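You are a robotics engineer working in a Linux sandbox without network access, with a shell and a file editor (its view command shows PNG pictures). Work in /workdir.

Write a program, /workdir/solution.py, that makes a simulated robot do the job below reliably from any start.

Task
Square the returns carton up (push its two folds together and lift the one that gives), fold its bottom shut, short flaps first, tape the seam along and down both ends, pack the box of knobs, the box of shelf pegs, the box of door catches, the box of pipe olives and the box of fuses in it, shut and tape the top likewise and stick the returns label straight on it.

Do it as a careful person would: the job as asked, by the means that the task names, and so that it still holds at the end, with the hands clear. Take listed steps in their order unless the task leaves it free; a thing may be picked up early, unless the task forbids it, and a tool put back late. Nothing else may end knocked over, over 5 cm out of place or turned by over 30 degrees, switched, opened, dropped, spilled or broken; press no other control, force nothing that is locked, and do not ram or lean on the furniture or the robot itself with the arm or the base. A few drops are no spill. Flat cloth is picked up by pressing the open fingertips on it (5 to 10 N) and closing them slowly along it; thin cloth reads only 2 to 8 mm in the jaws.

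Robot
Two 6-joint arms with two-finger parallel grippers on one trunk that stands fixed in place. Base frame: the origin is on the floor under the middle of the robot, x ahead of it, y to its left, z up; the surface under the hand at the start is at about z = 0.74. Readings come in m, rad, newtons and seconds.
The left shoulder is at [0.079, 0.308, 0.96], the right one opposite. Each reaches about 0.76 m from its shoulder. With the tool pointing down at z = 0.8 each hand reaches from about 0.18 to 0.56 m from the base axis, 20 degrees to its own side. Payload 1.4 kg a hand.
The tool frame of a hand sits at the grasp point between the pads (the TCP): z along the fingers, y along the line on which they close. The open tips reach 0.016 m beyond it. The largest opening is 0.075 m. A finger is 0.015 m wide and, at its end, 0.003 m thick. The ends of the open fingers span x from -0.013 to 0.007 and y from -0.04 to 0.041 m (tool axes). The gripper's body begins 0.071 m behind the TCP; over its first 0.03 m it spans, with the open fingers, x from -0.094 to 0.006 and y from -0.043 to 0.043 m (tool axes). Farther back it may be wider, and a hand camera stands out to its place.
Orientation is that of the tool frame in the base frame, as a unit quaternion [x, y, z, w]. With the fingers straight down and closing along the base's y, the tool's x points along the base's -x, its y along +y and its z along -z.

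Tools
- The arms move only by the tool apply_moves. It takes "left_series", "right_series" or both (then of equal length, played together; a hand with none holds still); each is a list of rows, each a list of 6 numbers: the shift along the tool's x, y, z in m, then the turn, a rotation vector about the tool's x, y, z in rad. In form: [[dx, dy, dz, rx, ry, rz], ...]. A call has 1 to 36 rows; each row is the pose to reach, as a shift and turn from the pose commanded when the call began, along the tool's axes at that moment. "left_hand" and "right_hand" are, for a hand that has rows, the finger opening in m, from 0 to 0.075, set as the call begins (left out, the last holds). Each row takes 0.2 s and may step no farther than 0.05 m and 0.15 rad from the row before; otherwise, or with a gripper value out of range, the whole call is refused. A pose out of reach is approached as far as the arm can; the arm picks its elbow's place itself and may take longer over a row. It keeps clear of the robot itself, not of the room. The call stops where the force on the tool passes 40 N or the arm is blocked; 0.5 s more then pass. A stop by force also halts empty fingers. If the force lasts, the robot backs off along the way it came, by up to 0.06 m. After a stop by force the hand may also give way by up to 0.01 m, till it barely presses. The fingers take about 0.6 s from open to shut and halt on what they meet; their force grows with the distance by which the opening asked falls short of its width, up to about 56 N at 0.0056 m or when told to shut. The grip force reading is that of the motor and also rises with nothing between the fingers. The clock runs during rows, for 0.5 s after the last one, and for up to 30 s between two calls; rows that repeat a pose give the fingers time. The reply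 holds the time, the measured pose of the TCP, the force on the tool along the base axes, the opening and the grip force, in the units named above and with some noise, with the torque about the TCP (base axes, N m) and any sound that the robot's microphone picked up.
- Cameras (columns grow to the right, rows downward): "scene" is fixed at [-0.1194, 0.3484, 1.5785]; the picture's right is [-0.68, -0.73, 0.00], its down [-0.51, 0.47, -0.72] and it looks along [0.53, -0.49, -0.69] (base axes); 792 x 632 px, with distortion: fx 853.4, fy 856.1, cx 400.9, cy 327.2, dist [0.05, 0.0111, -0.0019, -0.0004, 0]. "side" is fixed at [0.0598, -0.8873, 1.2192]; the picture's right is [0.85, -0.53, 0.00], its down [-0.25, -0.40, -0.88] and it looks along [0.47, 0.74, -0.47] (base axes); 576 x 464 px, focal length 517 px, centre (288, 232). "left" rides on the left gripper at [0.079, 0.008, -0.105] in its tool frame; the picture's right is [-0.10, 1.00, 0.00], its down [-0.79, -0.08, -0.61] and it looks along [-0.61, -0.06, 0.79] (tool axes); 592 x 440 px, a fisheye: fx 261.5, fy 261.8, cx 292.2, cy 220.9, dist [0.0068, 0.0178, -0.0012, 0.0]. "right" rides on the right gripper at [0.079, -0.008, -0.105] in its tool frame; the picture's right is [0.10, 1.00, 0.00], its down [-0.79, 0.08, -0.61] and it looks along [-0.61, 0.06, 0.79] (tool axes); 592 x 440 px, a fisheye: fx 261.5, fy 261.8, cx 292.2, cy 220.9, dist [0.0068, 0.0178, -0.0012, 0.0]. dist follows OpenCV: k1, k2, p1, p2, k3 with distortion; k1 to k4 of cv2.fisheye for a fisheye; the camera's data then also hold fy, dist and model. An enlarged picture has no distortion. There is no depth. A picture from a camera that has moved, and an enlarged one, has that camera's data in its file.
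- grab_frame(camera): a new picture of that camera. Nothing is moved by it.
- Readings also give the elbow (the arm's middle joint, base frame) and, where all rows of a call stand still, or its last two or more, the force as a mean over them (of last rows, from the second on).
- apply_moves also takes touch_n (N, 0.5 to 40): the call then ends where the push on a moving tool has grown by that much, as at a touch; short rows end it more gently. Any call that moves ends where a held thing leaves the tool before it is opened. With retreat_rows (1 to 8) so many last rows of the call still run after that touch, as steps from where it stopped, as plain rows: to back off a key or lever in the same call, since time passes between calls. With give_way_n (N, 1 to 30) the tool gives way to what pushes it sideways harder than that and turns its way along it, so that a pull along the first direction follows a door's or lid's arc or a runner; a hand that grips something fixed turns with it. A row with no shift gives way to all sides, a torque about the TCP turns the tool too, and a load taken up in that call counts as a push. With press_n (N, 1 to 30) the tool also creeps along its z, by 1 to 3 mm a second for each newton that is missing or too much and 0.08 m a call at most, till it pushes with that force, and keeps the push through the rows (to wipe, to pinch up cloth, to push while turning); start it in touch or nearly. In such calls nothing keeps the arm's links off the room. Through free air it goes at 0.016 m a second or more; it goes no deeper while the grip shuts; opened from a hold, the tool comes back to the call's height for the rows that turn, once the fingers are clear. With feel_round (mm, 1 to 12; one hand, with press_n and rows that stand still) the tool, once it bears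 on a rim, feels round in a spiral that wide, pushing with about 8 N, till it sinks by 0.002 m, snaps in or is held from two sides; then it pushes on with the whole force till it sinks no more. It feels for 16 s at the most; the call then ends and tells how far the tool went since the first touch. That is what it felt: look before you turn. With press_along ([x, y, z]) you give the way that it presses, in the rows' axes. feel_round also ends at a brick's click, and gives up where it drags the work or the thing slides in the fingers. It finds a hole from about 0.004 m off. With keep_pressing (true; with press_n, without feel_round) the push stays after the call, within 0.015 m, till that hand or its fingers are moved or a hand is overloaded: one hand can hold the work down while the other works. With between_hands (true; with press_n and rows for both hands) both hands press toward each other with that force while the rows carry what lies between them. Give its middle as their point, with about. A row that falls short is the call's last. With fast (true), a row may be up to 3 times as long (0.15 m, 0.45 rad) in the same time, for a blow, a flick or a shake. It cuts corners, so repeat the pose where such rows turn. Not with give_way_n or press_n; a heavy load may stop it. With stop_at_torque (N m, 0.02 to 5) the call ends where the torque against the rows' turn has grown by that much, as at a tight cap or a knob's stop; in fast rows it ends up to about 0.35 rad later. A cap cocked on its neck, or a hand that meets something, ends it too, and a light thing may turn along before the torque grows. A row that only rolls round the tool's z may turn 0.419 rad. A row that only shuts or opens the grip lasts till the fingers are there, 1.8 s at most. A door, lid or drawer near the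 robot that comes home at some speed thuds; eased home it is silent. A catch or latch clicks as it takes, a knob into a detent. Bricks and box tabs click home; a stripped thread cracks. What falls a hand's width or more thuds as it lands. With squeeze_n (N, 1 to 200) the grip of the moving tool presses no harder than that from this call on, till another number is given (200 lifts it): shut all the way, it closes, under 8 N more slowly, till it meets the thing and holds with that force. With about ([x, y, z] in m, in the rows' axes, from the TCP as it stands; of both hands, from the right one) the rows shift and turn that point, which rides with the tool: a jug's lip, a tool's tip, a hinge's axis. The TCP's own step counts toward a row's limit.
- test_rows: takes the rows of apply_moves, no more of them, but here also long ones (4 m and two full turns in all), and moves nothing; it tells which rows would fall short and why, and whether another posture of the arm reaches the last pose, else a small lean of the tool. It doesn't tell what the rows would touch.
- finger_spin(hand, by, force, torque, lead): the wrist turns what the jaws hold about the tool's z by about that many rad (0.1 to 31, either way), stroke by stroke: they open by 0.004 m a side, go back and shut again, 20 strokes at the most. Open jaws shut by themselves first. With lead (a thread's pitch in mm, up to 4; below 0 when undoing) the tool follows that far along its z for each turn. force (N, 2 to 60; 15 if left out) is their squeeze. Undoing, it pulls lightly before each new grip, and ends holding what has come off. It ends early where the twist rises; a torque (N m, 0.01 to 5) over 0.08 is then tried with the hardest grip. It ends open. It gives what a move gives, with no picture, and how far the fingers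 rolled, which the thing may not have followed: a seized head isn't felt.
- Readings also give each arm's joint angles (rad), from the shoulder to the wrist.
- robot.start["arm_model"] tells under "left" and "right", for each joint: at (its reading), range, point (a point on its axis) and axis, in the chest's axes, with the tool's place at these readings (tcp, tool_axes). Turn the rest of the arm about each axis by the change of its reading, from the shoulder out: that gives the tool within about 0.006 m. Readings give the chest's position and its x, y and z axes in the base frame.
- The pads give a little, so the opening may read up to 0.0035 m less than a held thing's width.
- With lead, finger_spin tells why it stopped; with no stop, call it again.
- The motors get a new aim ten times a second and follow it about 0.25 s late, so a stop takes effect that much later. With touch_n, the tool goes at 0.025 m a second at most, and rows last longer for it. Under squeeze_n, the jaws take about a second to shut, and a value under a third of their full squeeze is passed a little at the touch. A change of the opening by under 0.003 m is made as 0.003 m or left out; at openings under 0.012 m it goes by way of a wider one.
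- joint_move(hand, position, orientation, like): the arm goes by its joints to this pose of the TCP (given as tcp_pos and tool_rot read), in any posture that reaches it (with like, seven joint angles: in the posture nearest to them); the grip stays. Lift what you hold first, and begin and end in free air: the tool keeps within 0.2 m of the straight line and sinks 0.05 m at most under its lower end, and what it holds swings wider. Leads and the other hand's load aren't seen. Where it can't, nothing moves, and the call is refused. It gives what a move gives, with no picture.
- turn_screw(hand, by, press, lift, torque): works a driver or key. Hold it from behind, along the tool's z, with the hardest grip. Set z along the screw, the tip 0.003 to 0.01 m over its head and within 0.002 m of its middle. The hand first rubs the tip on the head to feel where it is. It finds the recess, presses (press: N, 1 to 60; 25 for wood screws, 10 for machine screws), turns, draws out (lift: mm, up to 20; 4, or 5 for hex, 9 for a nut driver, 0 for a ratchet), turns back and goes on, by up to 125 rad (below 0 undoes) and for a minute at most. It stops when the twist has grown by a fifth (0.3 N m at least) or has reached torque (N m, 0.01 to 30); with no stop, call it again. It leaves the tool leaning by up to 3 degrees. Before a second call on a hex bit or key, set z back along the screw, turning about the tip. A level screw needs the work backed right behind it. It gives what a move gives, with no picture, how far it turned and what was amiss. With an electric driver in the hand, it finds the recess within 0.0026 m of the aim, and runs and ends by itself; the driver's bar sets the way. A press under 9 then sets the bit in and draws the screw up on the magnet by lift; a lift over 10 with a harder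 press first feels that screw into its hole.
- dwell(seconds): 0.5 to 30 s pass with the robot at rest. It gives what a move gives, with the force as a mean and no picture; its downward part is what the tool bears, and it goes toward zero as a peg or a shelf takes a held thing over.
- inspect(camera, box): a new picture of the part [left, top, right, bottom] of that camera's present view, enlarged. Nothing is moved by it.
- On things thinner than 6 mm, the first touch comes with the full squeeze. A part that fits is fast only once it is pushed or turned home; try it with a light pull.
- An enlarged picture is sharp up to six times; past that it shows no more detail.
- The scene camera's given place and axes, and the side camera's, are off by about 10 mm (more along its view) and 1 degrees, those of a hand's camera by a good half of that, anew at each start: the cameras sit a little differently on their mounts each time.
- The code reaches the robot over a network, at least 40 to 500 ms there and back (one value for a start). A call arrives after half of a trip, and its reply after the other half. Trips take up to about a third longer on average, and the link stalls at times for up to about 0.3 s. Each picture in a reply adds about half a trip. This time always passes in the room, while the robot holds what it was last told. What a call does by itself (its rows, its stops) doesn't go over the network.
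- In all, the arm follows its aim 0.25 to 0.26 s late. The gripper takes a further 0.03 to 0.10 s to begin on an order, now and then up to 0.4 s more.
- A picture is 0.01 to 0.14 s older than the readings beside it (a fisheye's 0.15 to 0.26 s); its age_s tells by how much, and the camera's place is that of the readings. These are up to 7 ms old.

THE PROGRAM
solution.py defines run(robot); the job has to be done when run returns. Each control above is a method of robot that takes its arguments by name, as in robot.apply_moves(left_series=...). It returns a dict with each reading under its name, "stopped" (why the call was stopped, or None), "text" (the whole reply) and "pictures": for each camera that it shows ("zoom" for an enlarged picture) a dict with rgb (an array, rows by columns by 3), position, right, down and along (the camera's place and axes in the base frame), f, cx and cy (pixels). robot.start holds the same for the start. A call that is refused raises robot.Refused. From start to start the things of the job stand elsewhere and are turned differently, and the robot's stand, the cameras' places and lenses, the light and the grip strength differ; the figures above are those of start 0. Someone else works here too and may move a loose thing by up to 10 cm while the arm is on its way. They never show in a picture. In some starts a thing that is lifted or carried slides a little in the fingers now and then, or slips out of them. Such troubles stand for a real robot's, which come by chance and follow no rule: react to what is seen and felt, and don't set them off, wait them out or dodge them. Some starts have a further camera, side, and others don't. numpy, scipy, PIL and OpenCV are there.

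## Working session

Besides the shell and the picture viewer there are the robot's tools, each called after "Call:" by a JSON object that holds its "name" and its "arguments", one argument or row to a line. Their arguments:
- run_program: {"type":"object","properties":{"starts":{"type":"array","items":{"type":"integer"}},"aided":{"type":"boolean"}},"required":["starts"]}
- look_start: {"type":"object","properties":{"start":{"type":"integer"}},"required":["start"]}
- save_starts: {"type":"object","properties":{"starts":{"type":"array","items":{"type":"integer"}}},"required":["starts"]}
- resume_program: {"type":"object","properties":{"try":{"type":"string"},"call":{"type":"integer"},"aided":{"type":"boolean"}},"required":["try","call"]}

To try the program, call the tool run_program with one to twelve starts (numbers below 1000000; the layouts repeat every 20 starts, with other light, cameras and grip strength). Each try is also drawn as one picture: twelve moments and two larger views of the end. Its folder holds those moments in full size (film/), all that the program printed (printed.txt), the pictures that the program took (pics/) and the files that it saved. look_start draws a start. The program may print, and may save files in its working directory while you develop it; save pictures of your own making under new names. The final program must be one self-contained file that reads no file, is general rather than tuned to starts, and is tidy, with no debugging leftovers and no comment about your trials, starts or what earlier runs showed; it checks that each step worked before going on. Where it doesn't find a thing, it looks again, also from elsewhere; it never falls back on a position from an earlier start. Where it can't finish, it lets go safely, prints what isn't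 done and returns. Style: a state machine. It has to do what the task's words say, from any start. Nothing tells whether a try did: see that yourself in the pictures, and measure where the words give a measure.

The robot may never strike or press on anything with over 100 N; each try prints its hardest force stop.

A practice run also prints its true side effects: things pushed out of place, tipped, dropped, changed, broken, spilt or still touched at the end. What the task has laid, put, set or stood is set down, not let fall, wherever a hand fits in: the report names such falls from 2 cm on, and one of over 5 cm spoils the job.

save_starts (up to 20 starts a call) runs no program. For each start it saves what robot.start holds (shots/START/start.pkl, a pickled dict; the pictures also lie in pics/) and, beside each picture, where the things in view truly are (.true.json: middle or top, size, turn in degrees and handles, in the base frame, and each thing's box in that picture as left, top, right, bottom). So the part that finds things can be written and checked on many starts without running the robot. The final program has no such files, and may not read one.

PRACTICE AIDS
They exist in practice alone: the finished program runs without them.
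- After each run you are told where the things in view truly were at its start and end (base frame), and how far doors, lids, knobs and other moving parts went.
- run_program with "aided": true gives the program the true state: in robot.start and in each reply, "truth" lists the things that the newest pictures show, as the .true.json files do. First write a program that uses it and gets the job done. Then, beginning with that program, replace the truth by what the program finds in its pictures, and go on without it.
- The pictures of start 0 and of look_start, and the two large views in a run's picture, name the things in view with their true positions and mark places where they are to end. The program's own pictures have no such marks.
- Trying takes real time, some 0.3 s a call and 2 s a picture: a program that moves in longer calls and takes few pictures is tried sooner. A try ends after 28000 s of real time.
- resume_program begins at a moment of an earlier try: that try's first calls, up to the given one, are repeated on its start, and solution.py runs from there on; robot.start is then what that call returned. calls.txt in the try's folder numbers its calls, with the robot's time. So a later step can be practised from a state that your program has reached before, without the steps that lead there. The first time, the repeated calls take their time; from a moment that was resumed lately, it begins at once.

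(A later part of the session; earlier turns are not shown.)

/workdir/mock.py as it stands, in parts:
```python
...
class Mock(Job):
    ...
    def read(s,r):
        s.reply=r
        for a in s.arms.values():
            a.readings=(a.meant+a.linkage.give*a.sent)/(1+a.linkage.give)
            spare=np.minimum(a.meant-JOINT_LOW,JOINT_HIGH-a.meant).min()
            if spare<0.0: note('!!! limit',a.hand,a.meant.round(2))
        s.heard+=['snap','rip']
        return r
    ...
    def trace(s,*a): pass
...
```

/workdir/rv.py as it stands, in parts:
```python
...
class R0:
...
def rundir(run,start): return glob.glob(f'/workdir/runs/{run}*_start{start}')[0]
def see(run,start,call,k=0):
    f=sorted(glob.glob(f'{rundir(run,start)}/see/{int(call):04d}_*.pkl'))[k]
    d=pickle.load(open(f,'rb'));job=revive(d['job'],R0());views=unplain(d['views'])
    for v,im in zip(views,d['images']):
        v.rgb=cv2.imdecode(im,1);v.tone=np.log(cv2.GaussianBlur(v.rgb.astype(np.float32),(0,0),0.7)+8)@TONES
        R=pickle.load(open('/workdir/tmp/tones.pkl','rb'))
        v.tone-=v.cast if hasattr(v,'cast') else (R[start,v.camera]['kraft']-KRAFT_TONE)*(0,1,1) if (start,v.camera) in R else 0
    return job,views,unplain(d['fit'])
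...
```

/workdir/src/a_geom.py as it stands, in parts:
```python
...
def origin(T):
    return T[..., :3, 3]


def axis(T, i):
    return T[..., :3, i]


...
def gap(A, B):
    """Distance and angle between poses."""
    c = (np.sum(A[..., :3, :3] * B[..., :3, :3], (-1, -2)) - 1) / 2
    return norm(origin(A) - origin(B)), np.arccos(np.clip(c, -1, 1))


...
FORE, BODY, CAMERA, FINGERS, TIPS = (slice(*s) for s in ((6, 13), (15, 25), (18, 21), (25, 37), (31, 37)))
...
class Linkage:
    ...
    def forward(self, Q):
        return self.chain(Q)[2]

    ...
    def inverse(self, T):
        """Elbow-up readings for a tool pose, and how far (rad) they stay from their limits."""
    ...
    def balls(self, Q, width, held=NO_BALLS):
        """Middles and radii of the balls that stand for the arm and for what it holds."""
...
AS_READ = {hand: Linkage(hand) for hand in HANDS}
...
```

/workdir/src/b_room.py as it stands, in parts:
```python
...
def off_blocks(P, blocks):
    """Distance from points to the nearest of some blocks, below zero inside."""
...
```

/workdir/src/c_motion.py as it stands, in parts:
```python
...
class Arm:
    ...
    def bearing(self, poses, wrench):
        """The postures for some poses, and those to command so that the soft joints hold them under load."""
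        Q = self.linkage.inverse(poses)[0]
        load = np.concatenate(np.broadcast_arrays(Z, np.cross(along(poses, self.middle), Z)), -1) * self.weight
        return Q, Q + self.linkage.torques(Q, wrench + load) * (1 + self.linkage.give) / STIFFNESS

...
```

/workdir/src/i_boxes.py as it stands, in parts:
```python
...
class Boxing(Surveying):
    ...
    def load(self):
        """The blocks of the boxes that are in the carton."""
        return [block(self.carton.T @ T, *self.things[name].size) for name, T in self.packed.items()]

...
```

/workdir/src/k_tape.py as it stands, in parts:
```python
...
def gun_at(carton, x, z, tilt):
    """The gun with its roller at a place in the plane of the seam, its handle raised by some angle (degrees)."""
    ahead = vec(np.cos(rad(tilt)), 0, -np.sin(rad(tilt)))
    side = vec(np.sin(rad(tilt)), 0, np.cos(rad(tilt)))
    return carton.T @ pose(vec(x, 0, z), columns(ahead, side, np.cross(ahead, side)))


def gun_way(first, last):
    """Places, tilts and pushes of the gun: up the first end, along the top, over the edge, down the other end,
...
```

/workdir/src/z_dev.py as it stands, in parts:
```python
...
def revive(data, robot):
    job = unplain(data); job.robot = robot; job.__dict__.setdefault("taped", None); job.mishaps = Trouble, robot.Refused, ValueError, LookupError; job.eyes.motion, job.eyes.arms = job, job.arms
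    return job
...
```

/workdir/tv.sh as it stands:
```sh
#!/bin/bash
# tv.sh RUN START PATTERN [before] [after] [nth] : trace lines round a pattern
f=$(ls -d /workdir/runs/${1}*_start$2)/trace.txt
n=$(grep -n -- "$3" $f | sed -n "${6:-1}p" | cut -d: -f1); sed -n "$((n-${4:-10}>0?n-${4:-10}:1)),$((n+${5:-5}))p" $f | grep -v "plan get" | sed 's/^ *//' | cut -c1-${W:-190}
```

```bash
cd /workdir; cat > tmp/v2.py <<'E'
from rv import *
job,views,thing=see('073',273,723)
c=job.carton; grip=job.holding['right'][1]; arm=job.arms['right']; L=job.arms['left']
xs,zs,tilts,_=gun_way(105,35); on_top=(xs[4:0:-1],tilts[4:0:-1])
for x in (0.108,0.085,0.062,0.025,-0.015):
    T=gun_at(c,np.array([x]),0.062,np.interp(x,*on_top))[0]@grip
    Q,sp=arm.linkage.inverse(T)
    P,r=arm.balls(Q,0.022)
    Pl,rl=L.balls()
    d=np.sqrt(((P[:,None]-Pl[None])**2).sum(-1))-r[:,None]-rl
    i,j=np.unravel_index(d.argmin(),d.shape)
    self_=np.sqrt(((P[BODY.start:,None]-P[None,:13])**2).sum(-1))-r[BODY.start:,None]-r[:13]
    a,b=np.unravel_index(self_.argmin(),self_.shape)
    print(x,origin(T).round(3),axis(T,2).round(2),Q.round(2),round(sp,2),'left gap',d.min().round(3),i,j,'self',self_.min().round(3),a+BODY.start,b, 'robot',off_blocks(P[4:],job.room['robot']).min().round(3))
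E
./py tmp/v2.py; grep -n "blocked" runs/073_start273/printed.txt; ls runs/073_start273/see | sed -n '/^07[2-9]/p' | grep jpg | tr '\n' ' '; sed -n '940,962p' runs/073_start273/trace.txt | cut -c1-190
```

```text
0.108 [ 0.566 -0.276  1.043] [ 0.69  0.63 -0.36] [-0.18  0.21  1.71  0.09 -0.82 -0.4 ] 0.6 left gap 0.139 39 26 self -0.01 15 12 robot 0.263
0.085 [ 0.535 -0.239  1.048] [ 0.72  0.59 -0.37] [-0.06  0.03  1.91 -0.01 -0.68 -0.42] 0.74 left gap 0.097 29 13 self -0.01 15 12 robot 0.268
0.062 [ 0.504 -0.202  1.05 ] [ 0.75  0.55 -0.36] [ 0.09 -0.13  2.08 -0.09 -0.5  -0.45] 0.92 left gap 0.046 27 13 self -0.01 15 12 robot 0.246
0.025 [ 0.453 -0.142  1.046] [ 0.8   0.49 -0.34] [ 0.4  -0.3   2.28 -0.19 -0.13 -0.51] 0.77 left gap -0.026 47 13 self -0.01 15 12 robot 0.215
-0.015 [ 0.406 -0.086  1.035] [ 0.84  0.45 -0.31] [ 0.76 -0.33  2.39 -0.29  0.26 -0.56] 0.67 left gap -0.051 47 14 self -0.01 15 12 robot 0.175
2:While trying to tape the top: stopped in row 5 (right hand): the arm was blocked.
3:While backing off: stopped in row 3 (right hand): the arm was blocked.
4:While backing off: stopped in row 6 (right hand): the arm was blocked.
8:While trying to tape the top: stopped in row 5 (right hand): the arm was blocked.
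9:While backing off: stopped in row 3 (right hand): the arm was blocked.
10:While backing off: stopped in row 6 (right hand): the arm was blocked.
0721_200_gauge.jpg 0723_202_watch.jpg 0761_204_confirm_tape_gun.jpg 0766_206_watch.jpg 0767_208_seek.jpg 0767_210_unfold.jpg 0770_212_watch.jpg 0770_214_unfold.jpg 0774_216_confirm_tape_gun.jpg 0786_218_watch.jpg 0787_220_seek.jpg 0787_222_unfold.jpg 0793_224_watch.jpg 0797_226_gauge.jpg 0799_228_watch.jpg     roller [136.   2.   0.] 1 False
    [1019] t=1233.3 r p=[589,-308,1016] e=[3,-2,-2] a=1 F=[4,-4,-6] w=22/53 | heard: rip
    roller [136.   1.  38.] 2 False
    roller [136.   1.  38.] 2 False
    [1020] t=1234.9 l p=[406,-86,861] e=[-9,9,0] a=3 F=[-3,4,18] w=32/4 r p=[587,-307,1018] e=[1,0,3] a=0 F=[-1,0,-4] w=22/53
    [1021] t=1237.3 r p=[552,-268,1063] e=[-1,-1,3] a=0 F=[0,-2,-4] w=22/53
    [1022] t=1238.3 r p=[552,-266,1062] e=[-1,1,2] a=0 F=[0,0,-4] w=22/53
    [1023] t=1239.5 r p=[552,-266,1052] e=[-1,1,7] a=1 F=[0,0,-3] w=22/53
    roller [111.   1.  65.] 0 False
    [1024] t=1241.1 r p=[552,-271,1044] e=[-6,1,-3] a=1 F=[-2,0,1] w=22/53 | heard: rip
    [1025] t=1242.9 r p=[523,-236,1049] e=[1,-6,-1] a=2 F=[3,-1,2] w=22/53
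    roller [95. -5. 61.] 1 False
    [1026] t=1244.7 r p=[489,-192,1049] e=[1,-6,-1] a=2 F=[1,0,2] w=22/53 | heard: rip
    roller [61. -4. 61.] 2 False
    [1027] t=1246.8 r p=[484,-192,1043] e=[-7,0,-7] a=2 F=[0,-1,0] w=22/53 | stopped: stopped in row 5 (right hand): the arm was blocked; the commanded pose is now the measured one | heard: 
!!! TROUBLE TOP_TAPE stopped in row 5 (right hand): the arm was blocked
    [1030] t=1249.3 l p=[406,-85,860] e=[0,0,0] a=0 F=[1,-1,1] w=31 r p=[486,-190,1046] e=[-1,1,-1] a=1 F=[-1,-1,-3] w=22/54
    [1031] t=1250.5 l p=[406,-85,860] e=[0,0,0] a=0 F=[1,0,0] w=31
    [1032] t=1252.2 l p=[381,-56,897] e=[1,-1,-3] a=0 F=[0,0,0] w=31 r p=[445,-209,1068] e=[-14,2,-29] a=7 F=[0,0,-4] w=22/53 | stopped: stopped in row 3 (right hand): the arm was blocked; t
!!! in recovery ease_off stopped in row 3 (right hand): the arm was blocked
    [1035] t=1256.1 r p=[434,-210,1044] e=[-13,-1,-30] a=8 F=[0,1,-1] w=22/52 | stopped: stopped in row 6 (right hand): the arm was blocked; the commanded pose is now the measured one
!!! in recovery set_down stopped in row 6 (right hand): the arm was blocked
=== TOP_TAPE call 1037 t=1257.8 real 2431
```

```bash
cd /workdir; cat > tmp/v3.py <<'E'
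from rv import *
for d in sorted(glob.glob('runs/073_start*'))+sorted(glob.glob('runs/068_start*')):
    s=int(d.split('start')[1]); run=d.split('/')[1][:3]
    for f in sorted(glob.glob(d+'/see/*_gauge.pkl')):
        try: job=revive(pickle.load(open(f,'rb'))['job'],R0())
        except Exception as e: print('x',e); continue
        c=job.carton; grip=job.holding['right'][1]; arm=job.arms['right']
        xs,zs,tilts,_=gun_way(105,35); on_top=(xs[4:0:-1],tilts[4:0:-1])
        T=gun_at(c,np.array([0.062]),0.062,np.interp(0.062,*on_top))@grip
        Q,Ld=arm.bearing(T,np.zeros((1,6)))
        dd,a=gap(AS_READ['right'].forward(Ld),AS_READ['right'].forward(Q))
        d0,a0=gap(AS_READ['right'].forward(arm.sent),AS_READ['right'].forward(arm.readings))
        print(run,s,os.path.basename(f)[:4],'give',arm.linkage.give[[0,3]].round(2),'ease',dd.round(4),a.round(3),(Ld-Q)[0].round(3),'now',round(d0,4),round(a0,3))
E
./py tmp/v3.py; grep -h "blocked" runs/0[5-7]*/trace.txt | grep "stopped:" | cut -c1-200
```

```text
073 266 0329 give [0.08 0.1 ] ease [0.0404] [0.142] [-0.    -0.022 -0.024 -0.09  -0.006 -0.011] now 0.0378 0.117
073 266 0714 give [0.08 0.08] ease [0.04] [0.139] [-0.    -0.024 -0.024 -0.084 -0.01  -0.011] now 0.0246 0.093
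073 268 0283 give [0.07 0.1 ] ease [0.0374] [0.138] [-0.    -0.02  -0.024 -0.088 -0.007 -0.011] now 0.0329 0.113
073 269 0321 give [0.07 0.11] ease [0.0391] [0.143] [-0.    -0.023 -0.024 -0.09  -0.007 -0.011] now 0.0351 0.114
073 269 0715 give [0.06 0.08] ease [0.0406] [0.14] [-0.    -0.025 -0.024 -0.086 -0.008 -0.011] now 0.0229 0.092
073 273 0285 give [0.08 0.14] ease [0.0393] [0.142] [ 0.    -0.022 -0.024 -0.089 -0.012 -0.012] now 0.0335 0.111
073 273 0721 give [0.1  0.11] ease [0.0414] [0.142] [ 0.    -0.023 -0.025 -0.089 -0.01  -0.011] now 0.0408 0.126
073 273 0797 give [0.1  0.12] ease [0.0415] [0.143] [ 0.    -0.023 -0.025 -0.089 -0.01  -0.011] now 0.0392 0.125
073 273 0866 give [0.1  0.12] ease [0.0416] [0.143] [ 0.    -0.023 -0.025 -0.089 -0.01  -0.011] now 0.0398 0.125
073 273 0942 give [0.1  0.12] ease [0.0414] [0.143] [ 0.    -0.023 -0.025 -0.089 -0.01  -0.011] now 0.0387 0.119
073 273 1010 give [0.09 0.12] ease [0.0413] [0.142] [ 0.    -0.023 -0.024 -0.089 -0.01  -0.011] now 0.0397 0.13
073 273 1083 give [0.09 0.11] ease [0.0412] [0.142] [ 0.    -0.023 -0.024 -0.089 -0.01  -0.011] now 0.0398 0.124
073 274 0358 give [0.07 0.07] ease [0.0389] [0.139] [ 0.    -0.023 -0.024 -0.086 -0.008 -0.011] now 0.0366 0.113
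073 274 0799 give [0.06 0.06] ease [0.0411] [0.139] [ 0.    -0.024 -0.024 -0.086 -0.006 -0.011] now 0.0382 0.121
073 275 0287 give [0.09 0.07] ease [0.0387] [0.138] [-0.    -0.024 -0.024 -0.084 -0.009 -0.011] now 0.0251 0.092
073 275 0661 give [0.09 0.06] ease [0.0404] [0.139] [-0.    -0.024 -0.024 -0.085 -0.008 -0.011] now 0.0379 0.114
073 281 0349 give [0.06 0.08] ease [0.0405] [0.14] [-0.    -0.026 -0.023 -0.085 -0.01  -0.011] now 0.0305 0.125
073 281 0881 give [0.05 0.06] ease [0.0409] [0.138] [-0.    -0.024 -0.024 -0.085 -0.007 -0.011] now 0.0388 0.119
073 282 0311 give [0.08 0.06] ease [0.0374] [0.135] [ 0.    -0.021 -0.024 -0.085 -0.008 -0.011] now 0.0336 0.111
073 282 0735 give [0.08 0.07] ease [0.0393] [0.137] [-0.    -0.024 -0.024 -0.083 -0.01  -0.011] now 0.0186 0.083
073 287 0317 give [0.08 0.13] ease [0.0389] [0.142] [ 0.    -0.022 -0.024 -0.09  -0.008 -0.011] now 0.0344 0.114
073 287 0774 give [0.07 0.09] ease [0.0399] [0.14] [-0.    -0.024 -0.024 -0.085 -0.011 -0.011] now 0.0401 0.116
073 292 0398 give [0.1  0.11] ease [0.0391] [0.142] [-0.    -0.024 -0.024 -0.087 -0.01  -0.011] now 0.0394 0.12
073 292 0454 give [0.09 0.09] ease [0.0389] [0.14] [-0.    -0.024 -0.024 -0.085 -0.01  -0.011] now 0.0298 0.094
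073 292 0509 give [0.09 0.09] ease [0.0387] [0.14] [-0.    -0.024 -0.024 -0.085 -0.01  -0.011] now 0.026 0.102
073 292 1001 give [0.09 0.09] ease [0.0399] [0.14] [-0.    -0.024 -0.024 -0.085 -0.01  -0.011] now 0.0385 0.119
073 296 0313 give [0.07 0.08] ease [0.0349] [0.134] [-0.    -0.021 -0.024 -0.082 -0.012 -0.011] now 0.0382 0.113
073 296 0745 give [0.07 0.06] ease [0.0394] [0.138] [-0.    -0.023 -0.024 -0.084 -0.008 -0.011] now 0.0368 0.11
073 299 0341 give [0.07 0.1 ] ease [0.0372] [0.138] [ 0.    -0.021 -0.024 -0.088 -0.008 -0.011] now 0.0319 0.115
073 299 0792 give [0.05 0.07] ease [0.0388] [0.137] [ 0.    -0.024 -0.023 -0.084 -0.011 -0.011] now 0.0213 0.078
068 223 0284 give [0.08 0.13] ease [0.0389] [0.142] [-0.    -0.022 -0.024 -0.09  -0.009 -0.011] now 0.0336 0.105
068 223 0704 give [0.08 0.11] ease [0.0415] [0.143] [ 0.    -0.024 -0.024 -0.089 -0.008 -0.011] now 0.0394 0.123
068 224 0308 give [0.1  0.08] ease [0.0382] [0.137] [-0.    -0.022 -0.025 -0.086 -0.008 -0.011] now 0.0354 0.115
068 224 0851 give [0.09 0.07] ease [0.042] [0.14] [-0.    -0.024 -0.025 -0.088 -0.005 -0.011] now 0.0378 0.12
068 224 0942 give [0.09 0.08] ease [0.0419] [0.14] [-0.    -0.024 -0.025 -0.087 -0.005 -0.011] now 0.0387 0.118
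068 226 0336 give [0.09 0.08] ease [0.0397] [0.14] [-0.    -0.024 -0.024 -0.086 -0.008 -0.011] now 0.0393 0.125
068 231 0340 give [0.08 0.11] ease [0.0391] [0.14] [-0.    -0.022 -0.024 -0.089 -0.008 -0.011] now 0.0294 0.096
068 231 0757 give [0.09 0.09] ease [0.0405] [0.14] [-0.    -0.023 -0.024 -0.087 -0.008 -0.011] now 0.0285 0.096
068 233 0291 give [0.07 0.13] ease [0.0396] [0.142] [ 0.    -0.021 -0.024 -0.091 -0.009 -0.011] now 0.0195 0.086
068 237 0267 give [0.11 0.08] ease [0.038] [0.139] [ 0.    -0.022 -0.025 -0.086 -0.009 -0.011] now 0.0337 0.109
068 237 0783 give [0.09 0.06] ease [0.0402] [0.139] [ 0.    -0.024 -0.024 -0.085 -0.008 -0.011] now 0.0293 0.101
068 238 0289 give [0.07 0.11] ease [0.0403] [0.141] [-0.    -0.022 -0.024 -0.09  -0.006 -0.011] now 0.0375 0.116
068 238 0718 give [0.06 0.09] ease [0.0408] [0.139] [-0.    -0.023 -0.024 -0.087 -0.007 -0.011] now 0.0373 0.121
068 245 0294 give [0.07 0.1 ] ease [0.0384] [0.139] [-0.    -0.021 -0.024 -0.088 -0.008 -0.011] now 0.0377 0.12
068 245 0782 give [0.07 0.06] ease [0.0395] [0.137] [-0.    -0.023 -0.024 -0.085 -0.008 -0.011] now 0.0384 0.117
068 247 0327 give [0.07 0.13] ease [0.0386] [0.141] [-0.    -0.022 -0.024 -0.09  -0.009 -0.011] now 0.0358 0.111
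068 247 0762 give [0.06 0.09] ease [0.04] [0.14] [-0.    -0.023 -0.024 -0.087 -0.009 -0.011] now 0.0374 0.119
068 250 0289 give [0.08 0.1 ] ease [0.039] [0.14] [-0.    -0.022 -0.024 -0.089 -0.006 -0.011] now 0.0352 0.115
068 250 0717 give [0.08 0.07] ease [0.04] [0.138] [-0.    -0.024 -0.024 -0.085 -0.008 -0.011] now 0.0406 0.122
    [92] t=149.1 l p=[351,-88,755] e=[1,-1,-3] a=1 F=[-1,0,-1] w=0 r p=[541,-471,758] e=[6,-1,-1] a=2 F=[-1,0,0] w=0 | stopped: stopped in row 10 (left hand): the arm was blocked (hand on something ou
    [111] t=172.4 l p=[350,-86,756] e=[-1,4,-2] a=1 F=[0,2,3] w=0 r p=[539,-475,757] e=[5,-2,-1] a=2 F=[0,0,0] w=0 | stopped: stopped in row 10 (left hand): the arm was blocked (hand on something outs
    [99] t=151.9 l p=[335,-66,760] e=[-17,28,1] a=8 F=[0,0,0] w=0 r p=[539,-470,798] e=[7,-8,-2] a=3 F=[-1,0,0] w=0 | stopped: stopped in row 4 (left hand): the arm was blocked (hand on something outs
    [100] t=150.2 l p=[335,-66,757] e=[-16,25,-2] a=7 F=[-1,0,-1] w=0 r p=[542,-468,795] e=[10,-6,-4] a=4 F=[0,0,1] w=0 | stopped: stopped in row 3 (right hand): the arm was blocked (hand on something
    [438] t=629.9 l p=[430,10,898] e=[-10,6,-23] a=4 F=[1,0,0] w=0 r p=[610,-202,933] e=[1,0,12] a=2 F=[0,-1,0] w=0 | stopped: stopped in row 16 (left hand): the arm was blocked (hand on something out
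    [752] t=949.8 l p=[417,-96,820] e=[16,-21,28] a=7 F=[1,-2,1] w=0 r p=[507,-223,795] e=[-14,16,2] a=4 F=[0,1,1] w=0 | stopped: stopped in row 1 (left hand): the arm was blocked (hand on something o
    [207] t=299.4 l p=[483,-112,966] e=[33,0,28] a=9 F=[0,1,3] w=0 r p=[410,-146,951] e=[6,4,12] a=3 F=[-1,-1,2] w=0 | stopped: stopped in row 2 (left hand): the arm was blocked (hand on something out
    [600] t=830.0 l p=[404,-93,817] e=[20,-30,25] a=9 F=[1,-2,2] w=0 r p=[486,-214,807] e=[-17,18,15] a=4 F=[0,2,1] w=0 | stopped: stopped in row 2 (left hand): the arm was blocked (hand on something 
    [222] t=312.4 l p=[449,-129,954] e=[19,-4,18] a=6 F=[-1,1,3] w=0 r p=[393,-158,955] e=[8,4,16] a=4 F=[0,0,2] w=0 | stopped: stopped in row 4 (left hand): the arm was blocked (hand on something out
    [623] t=851.9 l p=[416,-90,813] e=[22,-28,21] a=8 F=[2,-1,1] w=0 r p=[481,-218,811] e=[-20,20,19] a=6 F=[0,1,1] w=0 | stopped: stopped in row 3 (left hand): the arm was blocked (hand on something 
    [671] t=908.7 l p=[482,-131,870] e=[17,-7,16] a=5 F=[0,1,3] w=0 r p=[435,-173,864] e=[4,2,12] a=3 F=[-1,-1,3] w=0 | stopped: stopped in row 4 (left hand): the arm was blocked (hand on something ou
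    [840] t=1130.9 l p=[460,-54,864] e=[5,-3,14] a=4 F=[0,0,0] w=0 r p=[297,100,945] e=[-3,8,-12] a=5 F=[0,0,-2] w=22/53 | stopped: stopped in row 2 (left hand): the arm was blocked (hand on something
    [205] t=299.6 l p=[460,-132,961] e=[21,-7,24] a=7 F=[0,0,2] w=0 r p=[413,-172,952] e=[10,3,12] a=3 F=[0,0,2] w=0 | stopped: stopped in row 4 (left hand): the arm was blocked (hand on something out
    [219] t=307.0 l p=[486,-120,969] e=[26,-2,31] a=9 F=[1,2,3] w=0 r p=[430,-161,955] e=[11,2,15] a=4 F=[-1,-2,2] w=0 | stopped: stopped in row 4 (left hand): the arm was blocked; the commanded pose 
    [670] t=963.6 l p=[403,-103,817] e=[10,-15,19] a=5 F=[1,-1,2] w=0 r p=[494,-222,798] e=[-10,7,-1] a=2 F=[-1,1,2] w=0 | stopped: stopped in row 7 (left hand): the arm was blocked (hand on something
    [236] t=312.6 l p=[465,-124,958] e=[16,-7,21] a=6 F=[0,1,3] w=0 r p=[417,-153,952] e=[12,3,13] a=4 F=[-1,-1,2] w=0 | stopped: stopped in row 2 (left hand): the arm was blocked (hand on something o
    [686] t=912.4 l p=[412,-106,819] e=[23,-31,26] a=9 F=[1,-1,1] w=0 r p=[489,-216,805] e=[-25,11,11] a=5 F=[-1,1,2] w=0 | stopped: stopped in row 3 (left hand): the arm was blocked (hand on somethin
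    [542] t=795.3 l p=[407,-98,821] e=[23,-33,28] a=10 F=[0,-1,1] w=1 r p=[487,-206,805] e=[-21,12,11] a=4 F=[-2,1,1] w=0 | stopped: stopped in row 2 (left hand): the arm was blocked (hand on somethin
    [216] t=367.9 l p=[450,-125,956] e=[21,-1,19] a=7 F=[0,2,3] w=0 r p=[391,-166,948] e=[3,1,8] a=2 F=[-2,0,2] w=0 | stopped: stopped in row 4 (left hand): the arm was blocked (hand on something outs
    [656] t=1088.9 l p=[417,-91,867] e=[3,1,9] a=1 F=[-2,2,3] w=29 | stopped: stopped in row 4 (left hand): the arm was blocked (hand on something outside); the commanded pose is now the measured one
    [232] t=357.7 l p=[482,-136,958] e=[23,-3,19] a=7 F=[0,2,1] w=0 r p=[420,-173,950] e=[3,-1,7] a=1 F=[-2,-1,2] w=0 | stopped: stopped in row 4 (left hand): the arm was blocked (hand on something ou
    [638] t=923.1 l p=[503,-118,887] e=[20,0,21] a=6 F=[0,2,2] w=0 r p=[445,-157,877] e=[5,4,7] a=2 F=[-3,-2,2] w=0 | stopped: stopped in row 3 (left hand): the arm was blocked; the commanded pose is 
    [230] t=293.4 l p=[485,-112,963] e=[23,-4,26] a=8 F=[1,1,3] w=0 r p=[423,-149,950] e=[3,0,9] a=2 F=[-1,-1,2] w=0 | stopped: stopped in row 4 (left hand): the arm was blocked (hand on something out
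    [229] t=275.2 l p=[467,-127,958] e=[19,-5,22] a=7 F=[-1,2,2] w=0 r p=[408,-158,950] e=[2,2,9] a=1 F=[-2,-2,3] w=0 | stopped: stopped in row 4 (left hand): the arm was blocked (hand on something ou
    [666] t=749.6 l p=[409,-87,814] e=[22,-24,22] a=8 F=[2,-2,1] w=1 r p=[489,-214,800] e=[-16,15,7] a=4 F=[0,1,1] w=0 | stopped: stopped in row 2 (left hand): the arm was blocked (hand on something o
    [664] t=767.2 l p=[423,-100,818] e=[24,-26,26] a=9 F=[1,-1,1] w=0 r p=[503,-218,802] e=[-21,16,9] a=5 F=[0,2,1] w=0 | stopped: stopped in row 2 (left hand): the arm was blocked (hand on something 
    [602] t=747.1 l p=[415,-97,820] e=[17,-16,23] a=7 F=[1,-1,1] w=0 r p=[504,-213,799] e=[-8,9,0] a=2 F=[0,2,0] w=0 | stopped: stopped in row 2 (left hand): the arm was blocked (hand on something out
    [622] t=766.6 l p=[408,-97,822] e=[23,-27,30] a=9 F=[3,-1,1] w=0 r p=[499,-214,800] e=[-16,13,7] a=3 F=[0,0,1] w=0 | stopped: stopped in row 3 (left hand): the arm was blocked (hand on something o
    [738] t=907.9 r p=[501,-199,1046] e=[-3,3,-4] a=0 F=[-1,-1,0] w=22/52 | stopped: stopped in row 5 (right hand): the arm was blocked; the commanded pose is now the measured one
    [743] t=913.2 l p=[408,-84,915] e=[0,0,-4] a=1 F=[0,-1,0] w=29 r p=[493,-201,1081] e=[-9,-2,-29] a=7 F=[0,0,-3] w=22/53 | stopped: stopped in row 3 (right hand): the arm was blocked; the commanded
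    [746] t=917.2 r p=[481,-203,1052] e=[-15,-2,-35] a=8 F=[0,0,-4] w=22/52 | stopped: stopped in row 6 (right hand): the arm was blocked; the commanded pose is now the measured one
    [1027] t=1246.8 r p=[484,-192,1043] e=[-7,0,-7] a=2 F=[0,-1,0] w=22/53 | stopped: stopped in row 5 (right hand): the arm was blocked; the commanded pose is now the measured one | heard: rip
    [1032] t=1252.2 l p=[381,-56,897] e=[1,-1,-3] a=0 F=[0,0,0] w=31 r p=[445,-209,1068] e=[-14,2,-29] a=7 F=[0,0,-4] w=22/53 | stopped: stopped in row 3 (right hand): the arm was blocked; the command
    [1035] t=1256.1 r p=[434,-210,1044] e=[-13,-1,-30] a=8 F=[0,1,-1] w=22/52 | stopped: stopped in row 6 (right hand): the arm was blocked; the commanded pose is now the measured one
    [177] t=282.8 l p=[399,-96,922] e=[10,3,12] a=6 F=[-1,1,1] w=0 r p=[486,-194,916] e=[6,0,4] a=2 F=[0,0,2] w=0 | stopped: stopped in row 2 (left hand): the arm was blocked (hand on something outsid
    [622] t=731.9 l p=[410,-96,813] e=[15,-18,14] a=6 F=[1,-1,1] w=0 r p=[495,-216,807] e=[-12,12,11] a=4 F=[0,1,0] w=0 | stopped: stopped in row 7 (left hand): the arm was blocked (hand on something 
    [937] t=1095.3 l p=[498,-129,871] e=[14,-5,19] a=5 F=[0,1,1] w=0 r p=[454,-160,871] e=[10,8,17] a=5 F=[0,0,2] w=0 | stopped: stopped in row 3 (left hand): the arm was blocked (hand on something ou
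    [228] t=291.7 l p=[359,-95,901] e=[10,-13,15] a=5 F=[0,-1,1] w=0 r p=[453,-211,878] e=[-14,17,0] a=4 F=[0,1,0] w=0 | stopped: stopped in row 7 (left hand): the arm was blocked (hand on something o
    [680] t=870.6 l p=[421,-94,802] e=[13,-18,8] a=5 F=[0,-2,0] w=0 r p=[499,-226,806] e=[-11,11,9] a=3 F=[0,1,1] w=0 | stopped: stopped in row 7 (left hand): the arm was blocked (hand on something ou
```

```bash
cd /workdir; cat > tmp/t1.py <<'E'
import glob,re,numpy as np
for f in sorted(glob.glob('runs/073_start*/trace.txt')+glob.glob('runs/068_start*/trace.txt')):
    L=open(f).read().split('\n'); g=None
    for i,l in enumerate(L):
        if 'roller in hand' in l: g=l.split('by')[1]
        m=re.match(r'\s+roller \[(.*)\] (\d) ',l)
        if m:
            v=np.array(m.group(1).split(),float)
            if 100<v[0]<125 and v[2]>50 and m.group(2) in '01' and g:
                ps=[np.array(re.findall(r'r p=\[(.*?)\]',L[k])[0].split(','),float) for k in (i-1,i+1)]
                d=ps[1]-ps[0]; 
                nxt=[x.strip() for x in L[i+2:i+6] if 'roller' in x and 'TROUBLE' not in x]
                print(f.split('/')[1],'gauge',g.strip().ljust(20),v,'drift',round(d[0]*0.66-d[1]*0.75),round(d[0]*0.75+d[1]*0.66),d[2],'rip' in L[i+1],'snap' in L[i+1]+L[i+2],nxt[0] if nxt else '')
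                g=None
E
python3 tmp/t1.py
```

```text
068_start223 gauge [2.3 2.8 2.7]        [108.   1.  61.] drift 4 0 0.0 True False roller [95.  1. 63.] 2 False
068_start223 gauge [0.5 2.7 5.3]        [110.   0.  64.] drift 4 -2 -6.0 True False roller [94. -2. 61.] 2 False
068_start224 gauge [3.7 1.5 4.2]        [110.   1.  59.] drift 5 0 -1.0 False False roller [97. -0. 61.] 2 False
068_start224 gauge [ 7.8  1.7 -7.1]     [114.   4.  66.] drift 4 -1 -1.0 True False roller [100.   2.  68.] 1 False
068_start224 gauge [0.5 2.3 0.5]        [110.  -1.  61.] drift 4 0 -2.0 True False roller [95. -2. 61.] 2 False
068_start226 gauge [ 0.3  2.7 -1.7]     [110.   1.  61.] drift 5 0 -1.0 True False roller [97. -0. 63.] 2 False
068_start231 gauge [0.3 1.6 3. ]        [111.   0.  61.] drift 4 -1 -1.0 False False roller [96. -1. 62.] 2 False
068_start231 gauge [0.8 1.8 8.5]        [112.  -1.  61.] drift 4 0 -3.0 True False roller [97. -2. 60.] 2 False
068_start233 gauge [ 0.3  2.8 -3.5]     [114.   3.  62.] drift 6 -2 -2.0 False False roller [101.  -1.  63.] 1 False
068_start237 gauge [ 1.   2.5 -1.4]     [113.   0.  61.] drift 4 0 -1.0 True False roller [100.  -1.  62.] 1 False
068_start237 gauge [1.  1.7 0.1]        [113.   1.  63.] drift 4 0 -6.0 True False roller [96. -4. 61.] 2 False
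068_start238 gauge [-0.3 -0.5 10.2]     [114.   2.  61.] drift 4 -1 -2.0 False False roller [101.   1.  62.] 1 False
068_start238 gauge [-0.1  0.8  4.5]     [111.  -1.  62.] drift 3 1 -2.0 True False roller [96. -1. 62.] 2 False
068_start245 gauge [1.6 2.3 3.4]        [111.  -1.  61.] drift 4 0 -2.0 False False roller [100.  -1.  61.] 1 False
068_start245 gauge [1.4 1.7 2.5]        [110.  -0.  62.] drift 6 1 -2.0 True False roller [98.  1. 62.] 1 False
068_start247 gauge [ 0.7  1.7 -0.6]     [112.   1.  60.] drift 7 -1 1.0 True False roller [102.  -1.  62.] 1 False
068_start247 gauge [ 1.3  2.5 -4.9]     [111.   0.  61.] drift 7 -1 -2.0 True False roller [99. -2. 61.] 1 False
068_start250 gauge [1.7 0.2 3.1]        [109.  -0.  59.] drift 4 -2 1.0 True False roller [98.  1. 62.] 2 False
068_start250 gauge [ 0.6  0.5 -3.4]     [113.   1.  63.] drift 6 -1 -3.0 True False roller [97. -1. 62.] 2 False
073_start266 gauge [2.1 2.2 1. ]        [109.  -1.  61.] drift 4 -1 -1.0 True False roller [97. -0. 62.] 1 False
073_start266 gauge [2.  2.2 4.1]        [112.  -2.  61.] drift 2 -1 -2.0 True False roller [99. -1. 62.] 1 False
073_start268 gauge [0.3 3.6 6.9]        [112.   2.  60.] drift 8 -2 -1.0 False False roller [116.   1.  62.] 1 False
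073_start269 gauge [1.6 2.  1.1]        [111.  -1.  59.] drift 4 0 3.0 True False roller [101.   3.  62.] 1 False
073_start269 gauge [1.8 2.2 5.5]        [111.  -1.  60.] drift 4 2 0.0 True False roller [99. -0. 61.] 1 False
073_start273 gauge [-0.1  4.6 -5.7]     [111.   2.  61.] drift 4 -1 -2.0 False False roller [99. -2. 62.] 1 False
073_start273 gauge [ 1.9  2.7 -1.5]     [112.   0.  61.] drift 9 1 -2.0 True False roller [102.   2.  62.] 1 False
073_start273 gauge [ -0.    1.8 -13. ]  [113.   1.  62.] drift 20 -9 -27.0 True False roller [134. -32.  30.] 1 False
073_start273 gauge [ -3.4   2.2 -15.5]  [114.   2.  61.] drift 20 -10 -42.0 True False roller [134. -33.  24.] 1 False
073_start273 gauge [ -0.8   1.8 -13.3]  [112.   0.  61.] drift 21 -11 -34.0 True False roller [134. -35.  27.] 1 False
073_start273 gauge [ 0.1  2.6 -5.9]     [111.   1.  65.] drift 4 -3 -8.0 True False roller [95. -5. 61.] 1 False
073_start273 gauge [ -1.8   1.9 -14.8]  [111.  -2.  62.] drift 8 -2 -1.0 True False roller [98. -3. 63.] 1 False
073_start274 gauge [-0.4  0.7  4.8]     [109.  -0.  59.] drift 3 -1 0.0 False False roller [96. -0. 61.] 2 False
073_start274 gauge [ 0.7 -0.8  1.7]     [110.   1.  62.] drift 4 0 -3.0 True False roller [94. -1. 62.] 2 False
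073_start275 gauge [-1.6  0.7 -4. ]     [113.   1.  60.] drift 5 0 -1.0 True False roller [100.   0.  62.] 1 False
073_start275 gauge [-0.3  0.4 -1.2]     [110.  -1.  62.] drift 5 -2 -4.0 True False roller [97. -4. 60.] 2 False
073_start281 gauge [-1.3  0.8  5.3]     [112.   2.  60.] drift 1 -3 0.0 True False roller [95. -5. 62.] 2 False
073_start281 gauge [1.  0.7 2.7]        [114.   2.  59.] drift 4 0 -2.0 True False roller [99.  2. 61.] 2 False
073_start282 gauge [2.2 3.2 9. ]        [113.   3.  62.] drift 5 -2 -3.0 True False roller [99. -2. 62.] 1 False
073_start282 gauge [0.7 3.2 8.6]        [111.  -1.  63.] drift 4 -2 -6.0 True False roller [95. -5. 61.] 2 False
073_start287 gauge [-0.6  0.3 -1. ]     [113.   1.  61.] drift 4 0 0.0 True False roller [102.   2.  63.] 1 False
073_start287 gauge [-0.3  1.3 -0.9]     [111.  -1.  62.] drift 5 0 -3.0 True False roller [97. -1. 61.] 2 False
073_start292 gauge [-0.2 -0.6  9.1]     [117.   4.  62.] drift 8 1 0.0 False False roller [113.   5.  64.] 1 False
073_start292 gauge [-0.3 -0.2 10. ]     [115.   2.  67.] drift 7 -1 -8.0 True False roller [98. -3. 61.] 1 False
073_start296 gauge [-0.3  1.7  2.8]     [112.  -0.  61.] drift 7 0 -2.0 True False roller [99. -1. 62.] 1 False
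073_start296 gauge [-0.2  1.8  6.3]     [110.   0.  61.] drift 5 -2 -2.0 True False roller [96. -1. 61.] 2 False
073_start299 gauge [2.5 1.8 1.8]        [111.  -1.  59.] drift 7 -1 -1.0 True False roller [98. -2. 61.] 1 False
073_start299 gauge [1.5 1.8 3.1]        [112.   1.  61.] drift 5 0 -2.0 True False roller [97. -2. 62.] 2 False
```

```bash
cd /workdir; grep -nE "!!!|  tape |label off|gauge|in hand" runs/073_start292/trace.txt | cut -c1-200; W=190 ./tv.sh 073 292 "has slipped" 16 1 | cut -c1-200; cat > tmp/v1.py <<'E'
from rv import *
fs=sorted(glob.glob(rundir('073',292)+'/see/*gauge.jpg'))[:3]
ims=[cv2.imread(f)[:,:,::-1] for f in fs]
w=max(i.shape[1] for i in ims)
im=np.vstack([np.pad(i,((0,0),(0,w-i.shape[1]),(0,0))) for i in ims]); print(im.shape)
cv2.imwrite('tmp/a.png',cv2.resize(im,None,fx=min(1,1500/w),fy=min(1,1500/w),interpolation=cv2.INTER_AREA)[:,:,::-1])
E
./py tmp/v1.py
```

```text
331:  see gauge [398] sc+si+le+ri share 0.23 m 0.23 n 82 0.23 p [ 0.625 -0.321  0.993] yaw 144.6
332:  roller in hand off by [-0.5 -0.2  7.9]
333:!!! TROUBLE BOTTOM_TAPE the gun has slipped in the hand
370:  see gauge [454] sc+si+le+ri share 0.25 m 0.25 n 81 0.25 p [ 0.63  -0.322  0.997] yaw 143.8
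371:  roller in hand off by [-0.1 -0.3  9.5]
372:!!! TROUBLE BOTTOM_TAPE the gun has slipped in the hand
409:  see gauge [509] sc+si+le+ri share 0.27 m 0.27 n 81 0.27 p [ 0.631 -0.324  1.001] yaw 144.5
410:  roller in hand off by [-0.2 -0.6  9.1]
492:  tape 99999999999999999999999999999999999999999999999999999999089?
494:  tape 9999999999
496:  tape 9999999999
828:  see gauge [1001] sc+si+le+ri share 0.31 m 0.31 n 75 0.31 p [ 0.631 -0.346  0.908] yaw 144.1
829:  roller in hand off by [-0.3 -0.2 10. ]
910:  tape 333322233333444445555666778899999999999999999999999999999999
912:  tape 9999999999
914:  tape 9999999999
964:  see gauge label [1143] sc+si+le+ri share 0.94 m 0.94 n 49 0.94 p [ 0.507 -0.132  0.908] yaw -50.0 TRUE [0.506, -0.123, 0.898] -141.0 35
965:  label in hand [-0.0069  0.0014  0.    ] 2.2 [13.  6.]
985:  label off [-0.005  0.002  0.   ] -0.6
[377] t=439.9 r p=[431,-702,812] e=[1,1,-4] a=1 F=[1,0,-4] w=22/59
taping [105] [30] 0.022 | 0.016 [-0.07  0.  ] [ 0.57 -0.   -0.82] | 0.016 [-0.04   0.064] [ 0.69 -0.66 -0.31] | 0.017 [-0.07   0.048] [ 0.55 -0.76 -0.34]
plan tape the carton where it stands: 0.0219 (1 of 1)
[379] t=445.4 r p=[611,-426,991] e=[0,0,0] a=0 q=0.84/0.83 F=[4,-2,-4] w=22/59
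[381] t=447.6 r p=[631,-319,1043] e=[1,0,-7] a=1 q=0.84/0.82 F=[3,-1,-3] w=22/59
[383] t=449.6 l p=[393,-81,1012] e=[-5,1,-1] a=1 F=[-2,2,-1] w=75
see watch [386] sc+si+le share 0.97 m 0.97 n 594 0.97/0.99/0.96 p [ 0.453 -0.139  0.876] wall [ 0.388 -0.196  0.876] yaw -46.2 up 1.00 corner 88 flaps [94, 50, 89, 48] TRUE [0.391, -0.193, 0
[387] t=451.2 l p=[394,-82,1005] e=[-5,-1,-3] a=0 F=[-1,1,0] w=75
[388] t=452.3 l p=[395,-81,1005] e=[-3,0,-3] a=0 F=[0,1,1] w=75
[389] t=453.3 l p=[400,-81,1004] e=[1,1,-3] a=0 F=[-2,3,-2] w=75
[390] t=457.1 l p=[400,-81,945] e=[2,1,4] a=0 F=[-1,2,20] w=74
see watch [393] sc+si+le share 0.94 m 0.94 n 447 0.99/0.90/0.94 p [ 0.453 -0.138  0.876] wall [ 0.388 -0.196  0.876] yaw -46.3 up 1.00 corner 88 flaps [90, 89, 90, 90] TRUE [0.391, -0.193, 0
hold aside 0.0016
[394] t=459.4 l p=[402,-82,946] e=[4,0,4] a=1 F=[-1,0,17] w=37/3
see gauge [398] sc+si+le+ri share 0.23 m 0.23 n 82 0.23 p [ 0.625 -0.321  0.993] yaw 144.6
roller in hand off by [-0.5 -0.2  7.9]
!!! TROUBLE BOTTOM_TAPE the gun has slipped in the hand
[399] t=461.9 l p=[408,-84,955] e=[6,-2,9] a=2 F=[-3,2,3] w=31 r p=[632,-318,1045] e=[2,1,2] a=1 q=0.83/0.83 F=[-3,0,-5] w=22/59
(1260, 528, 3)
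```

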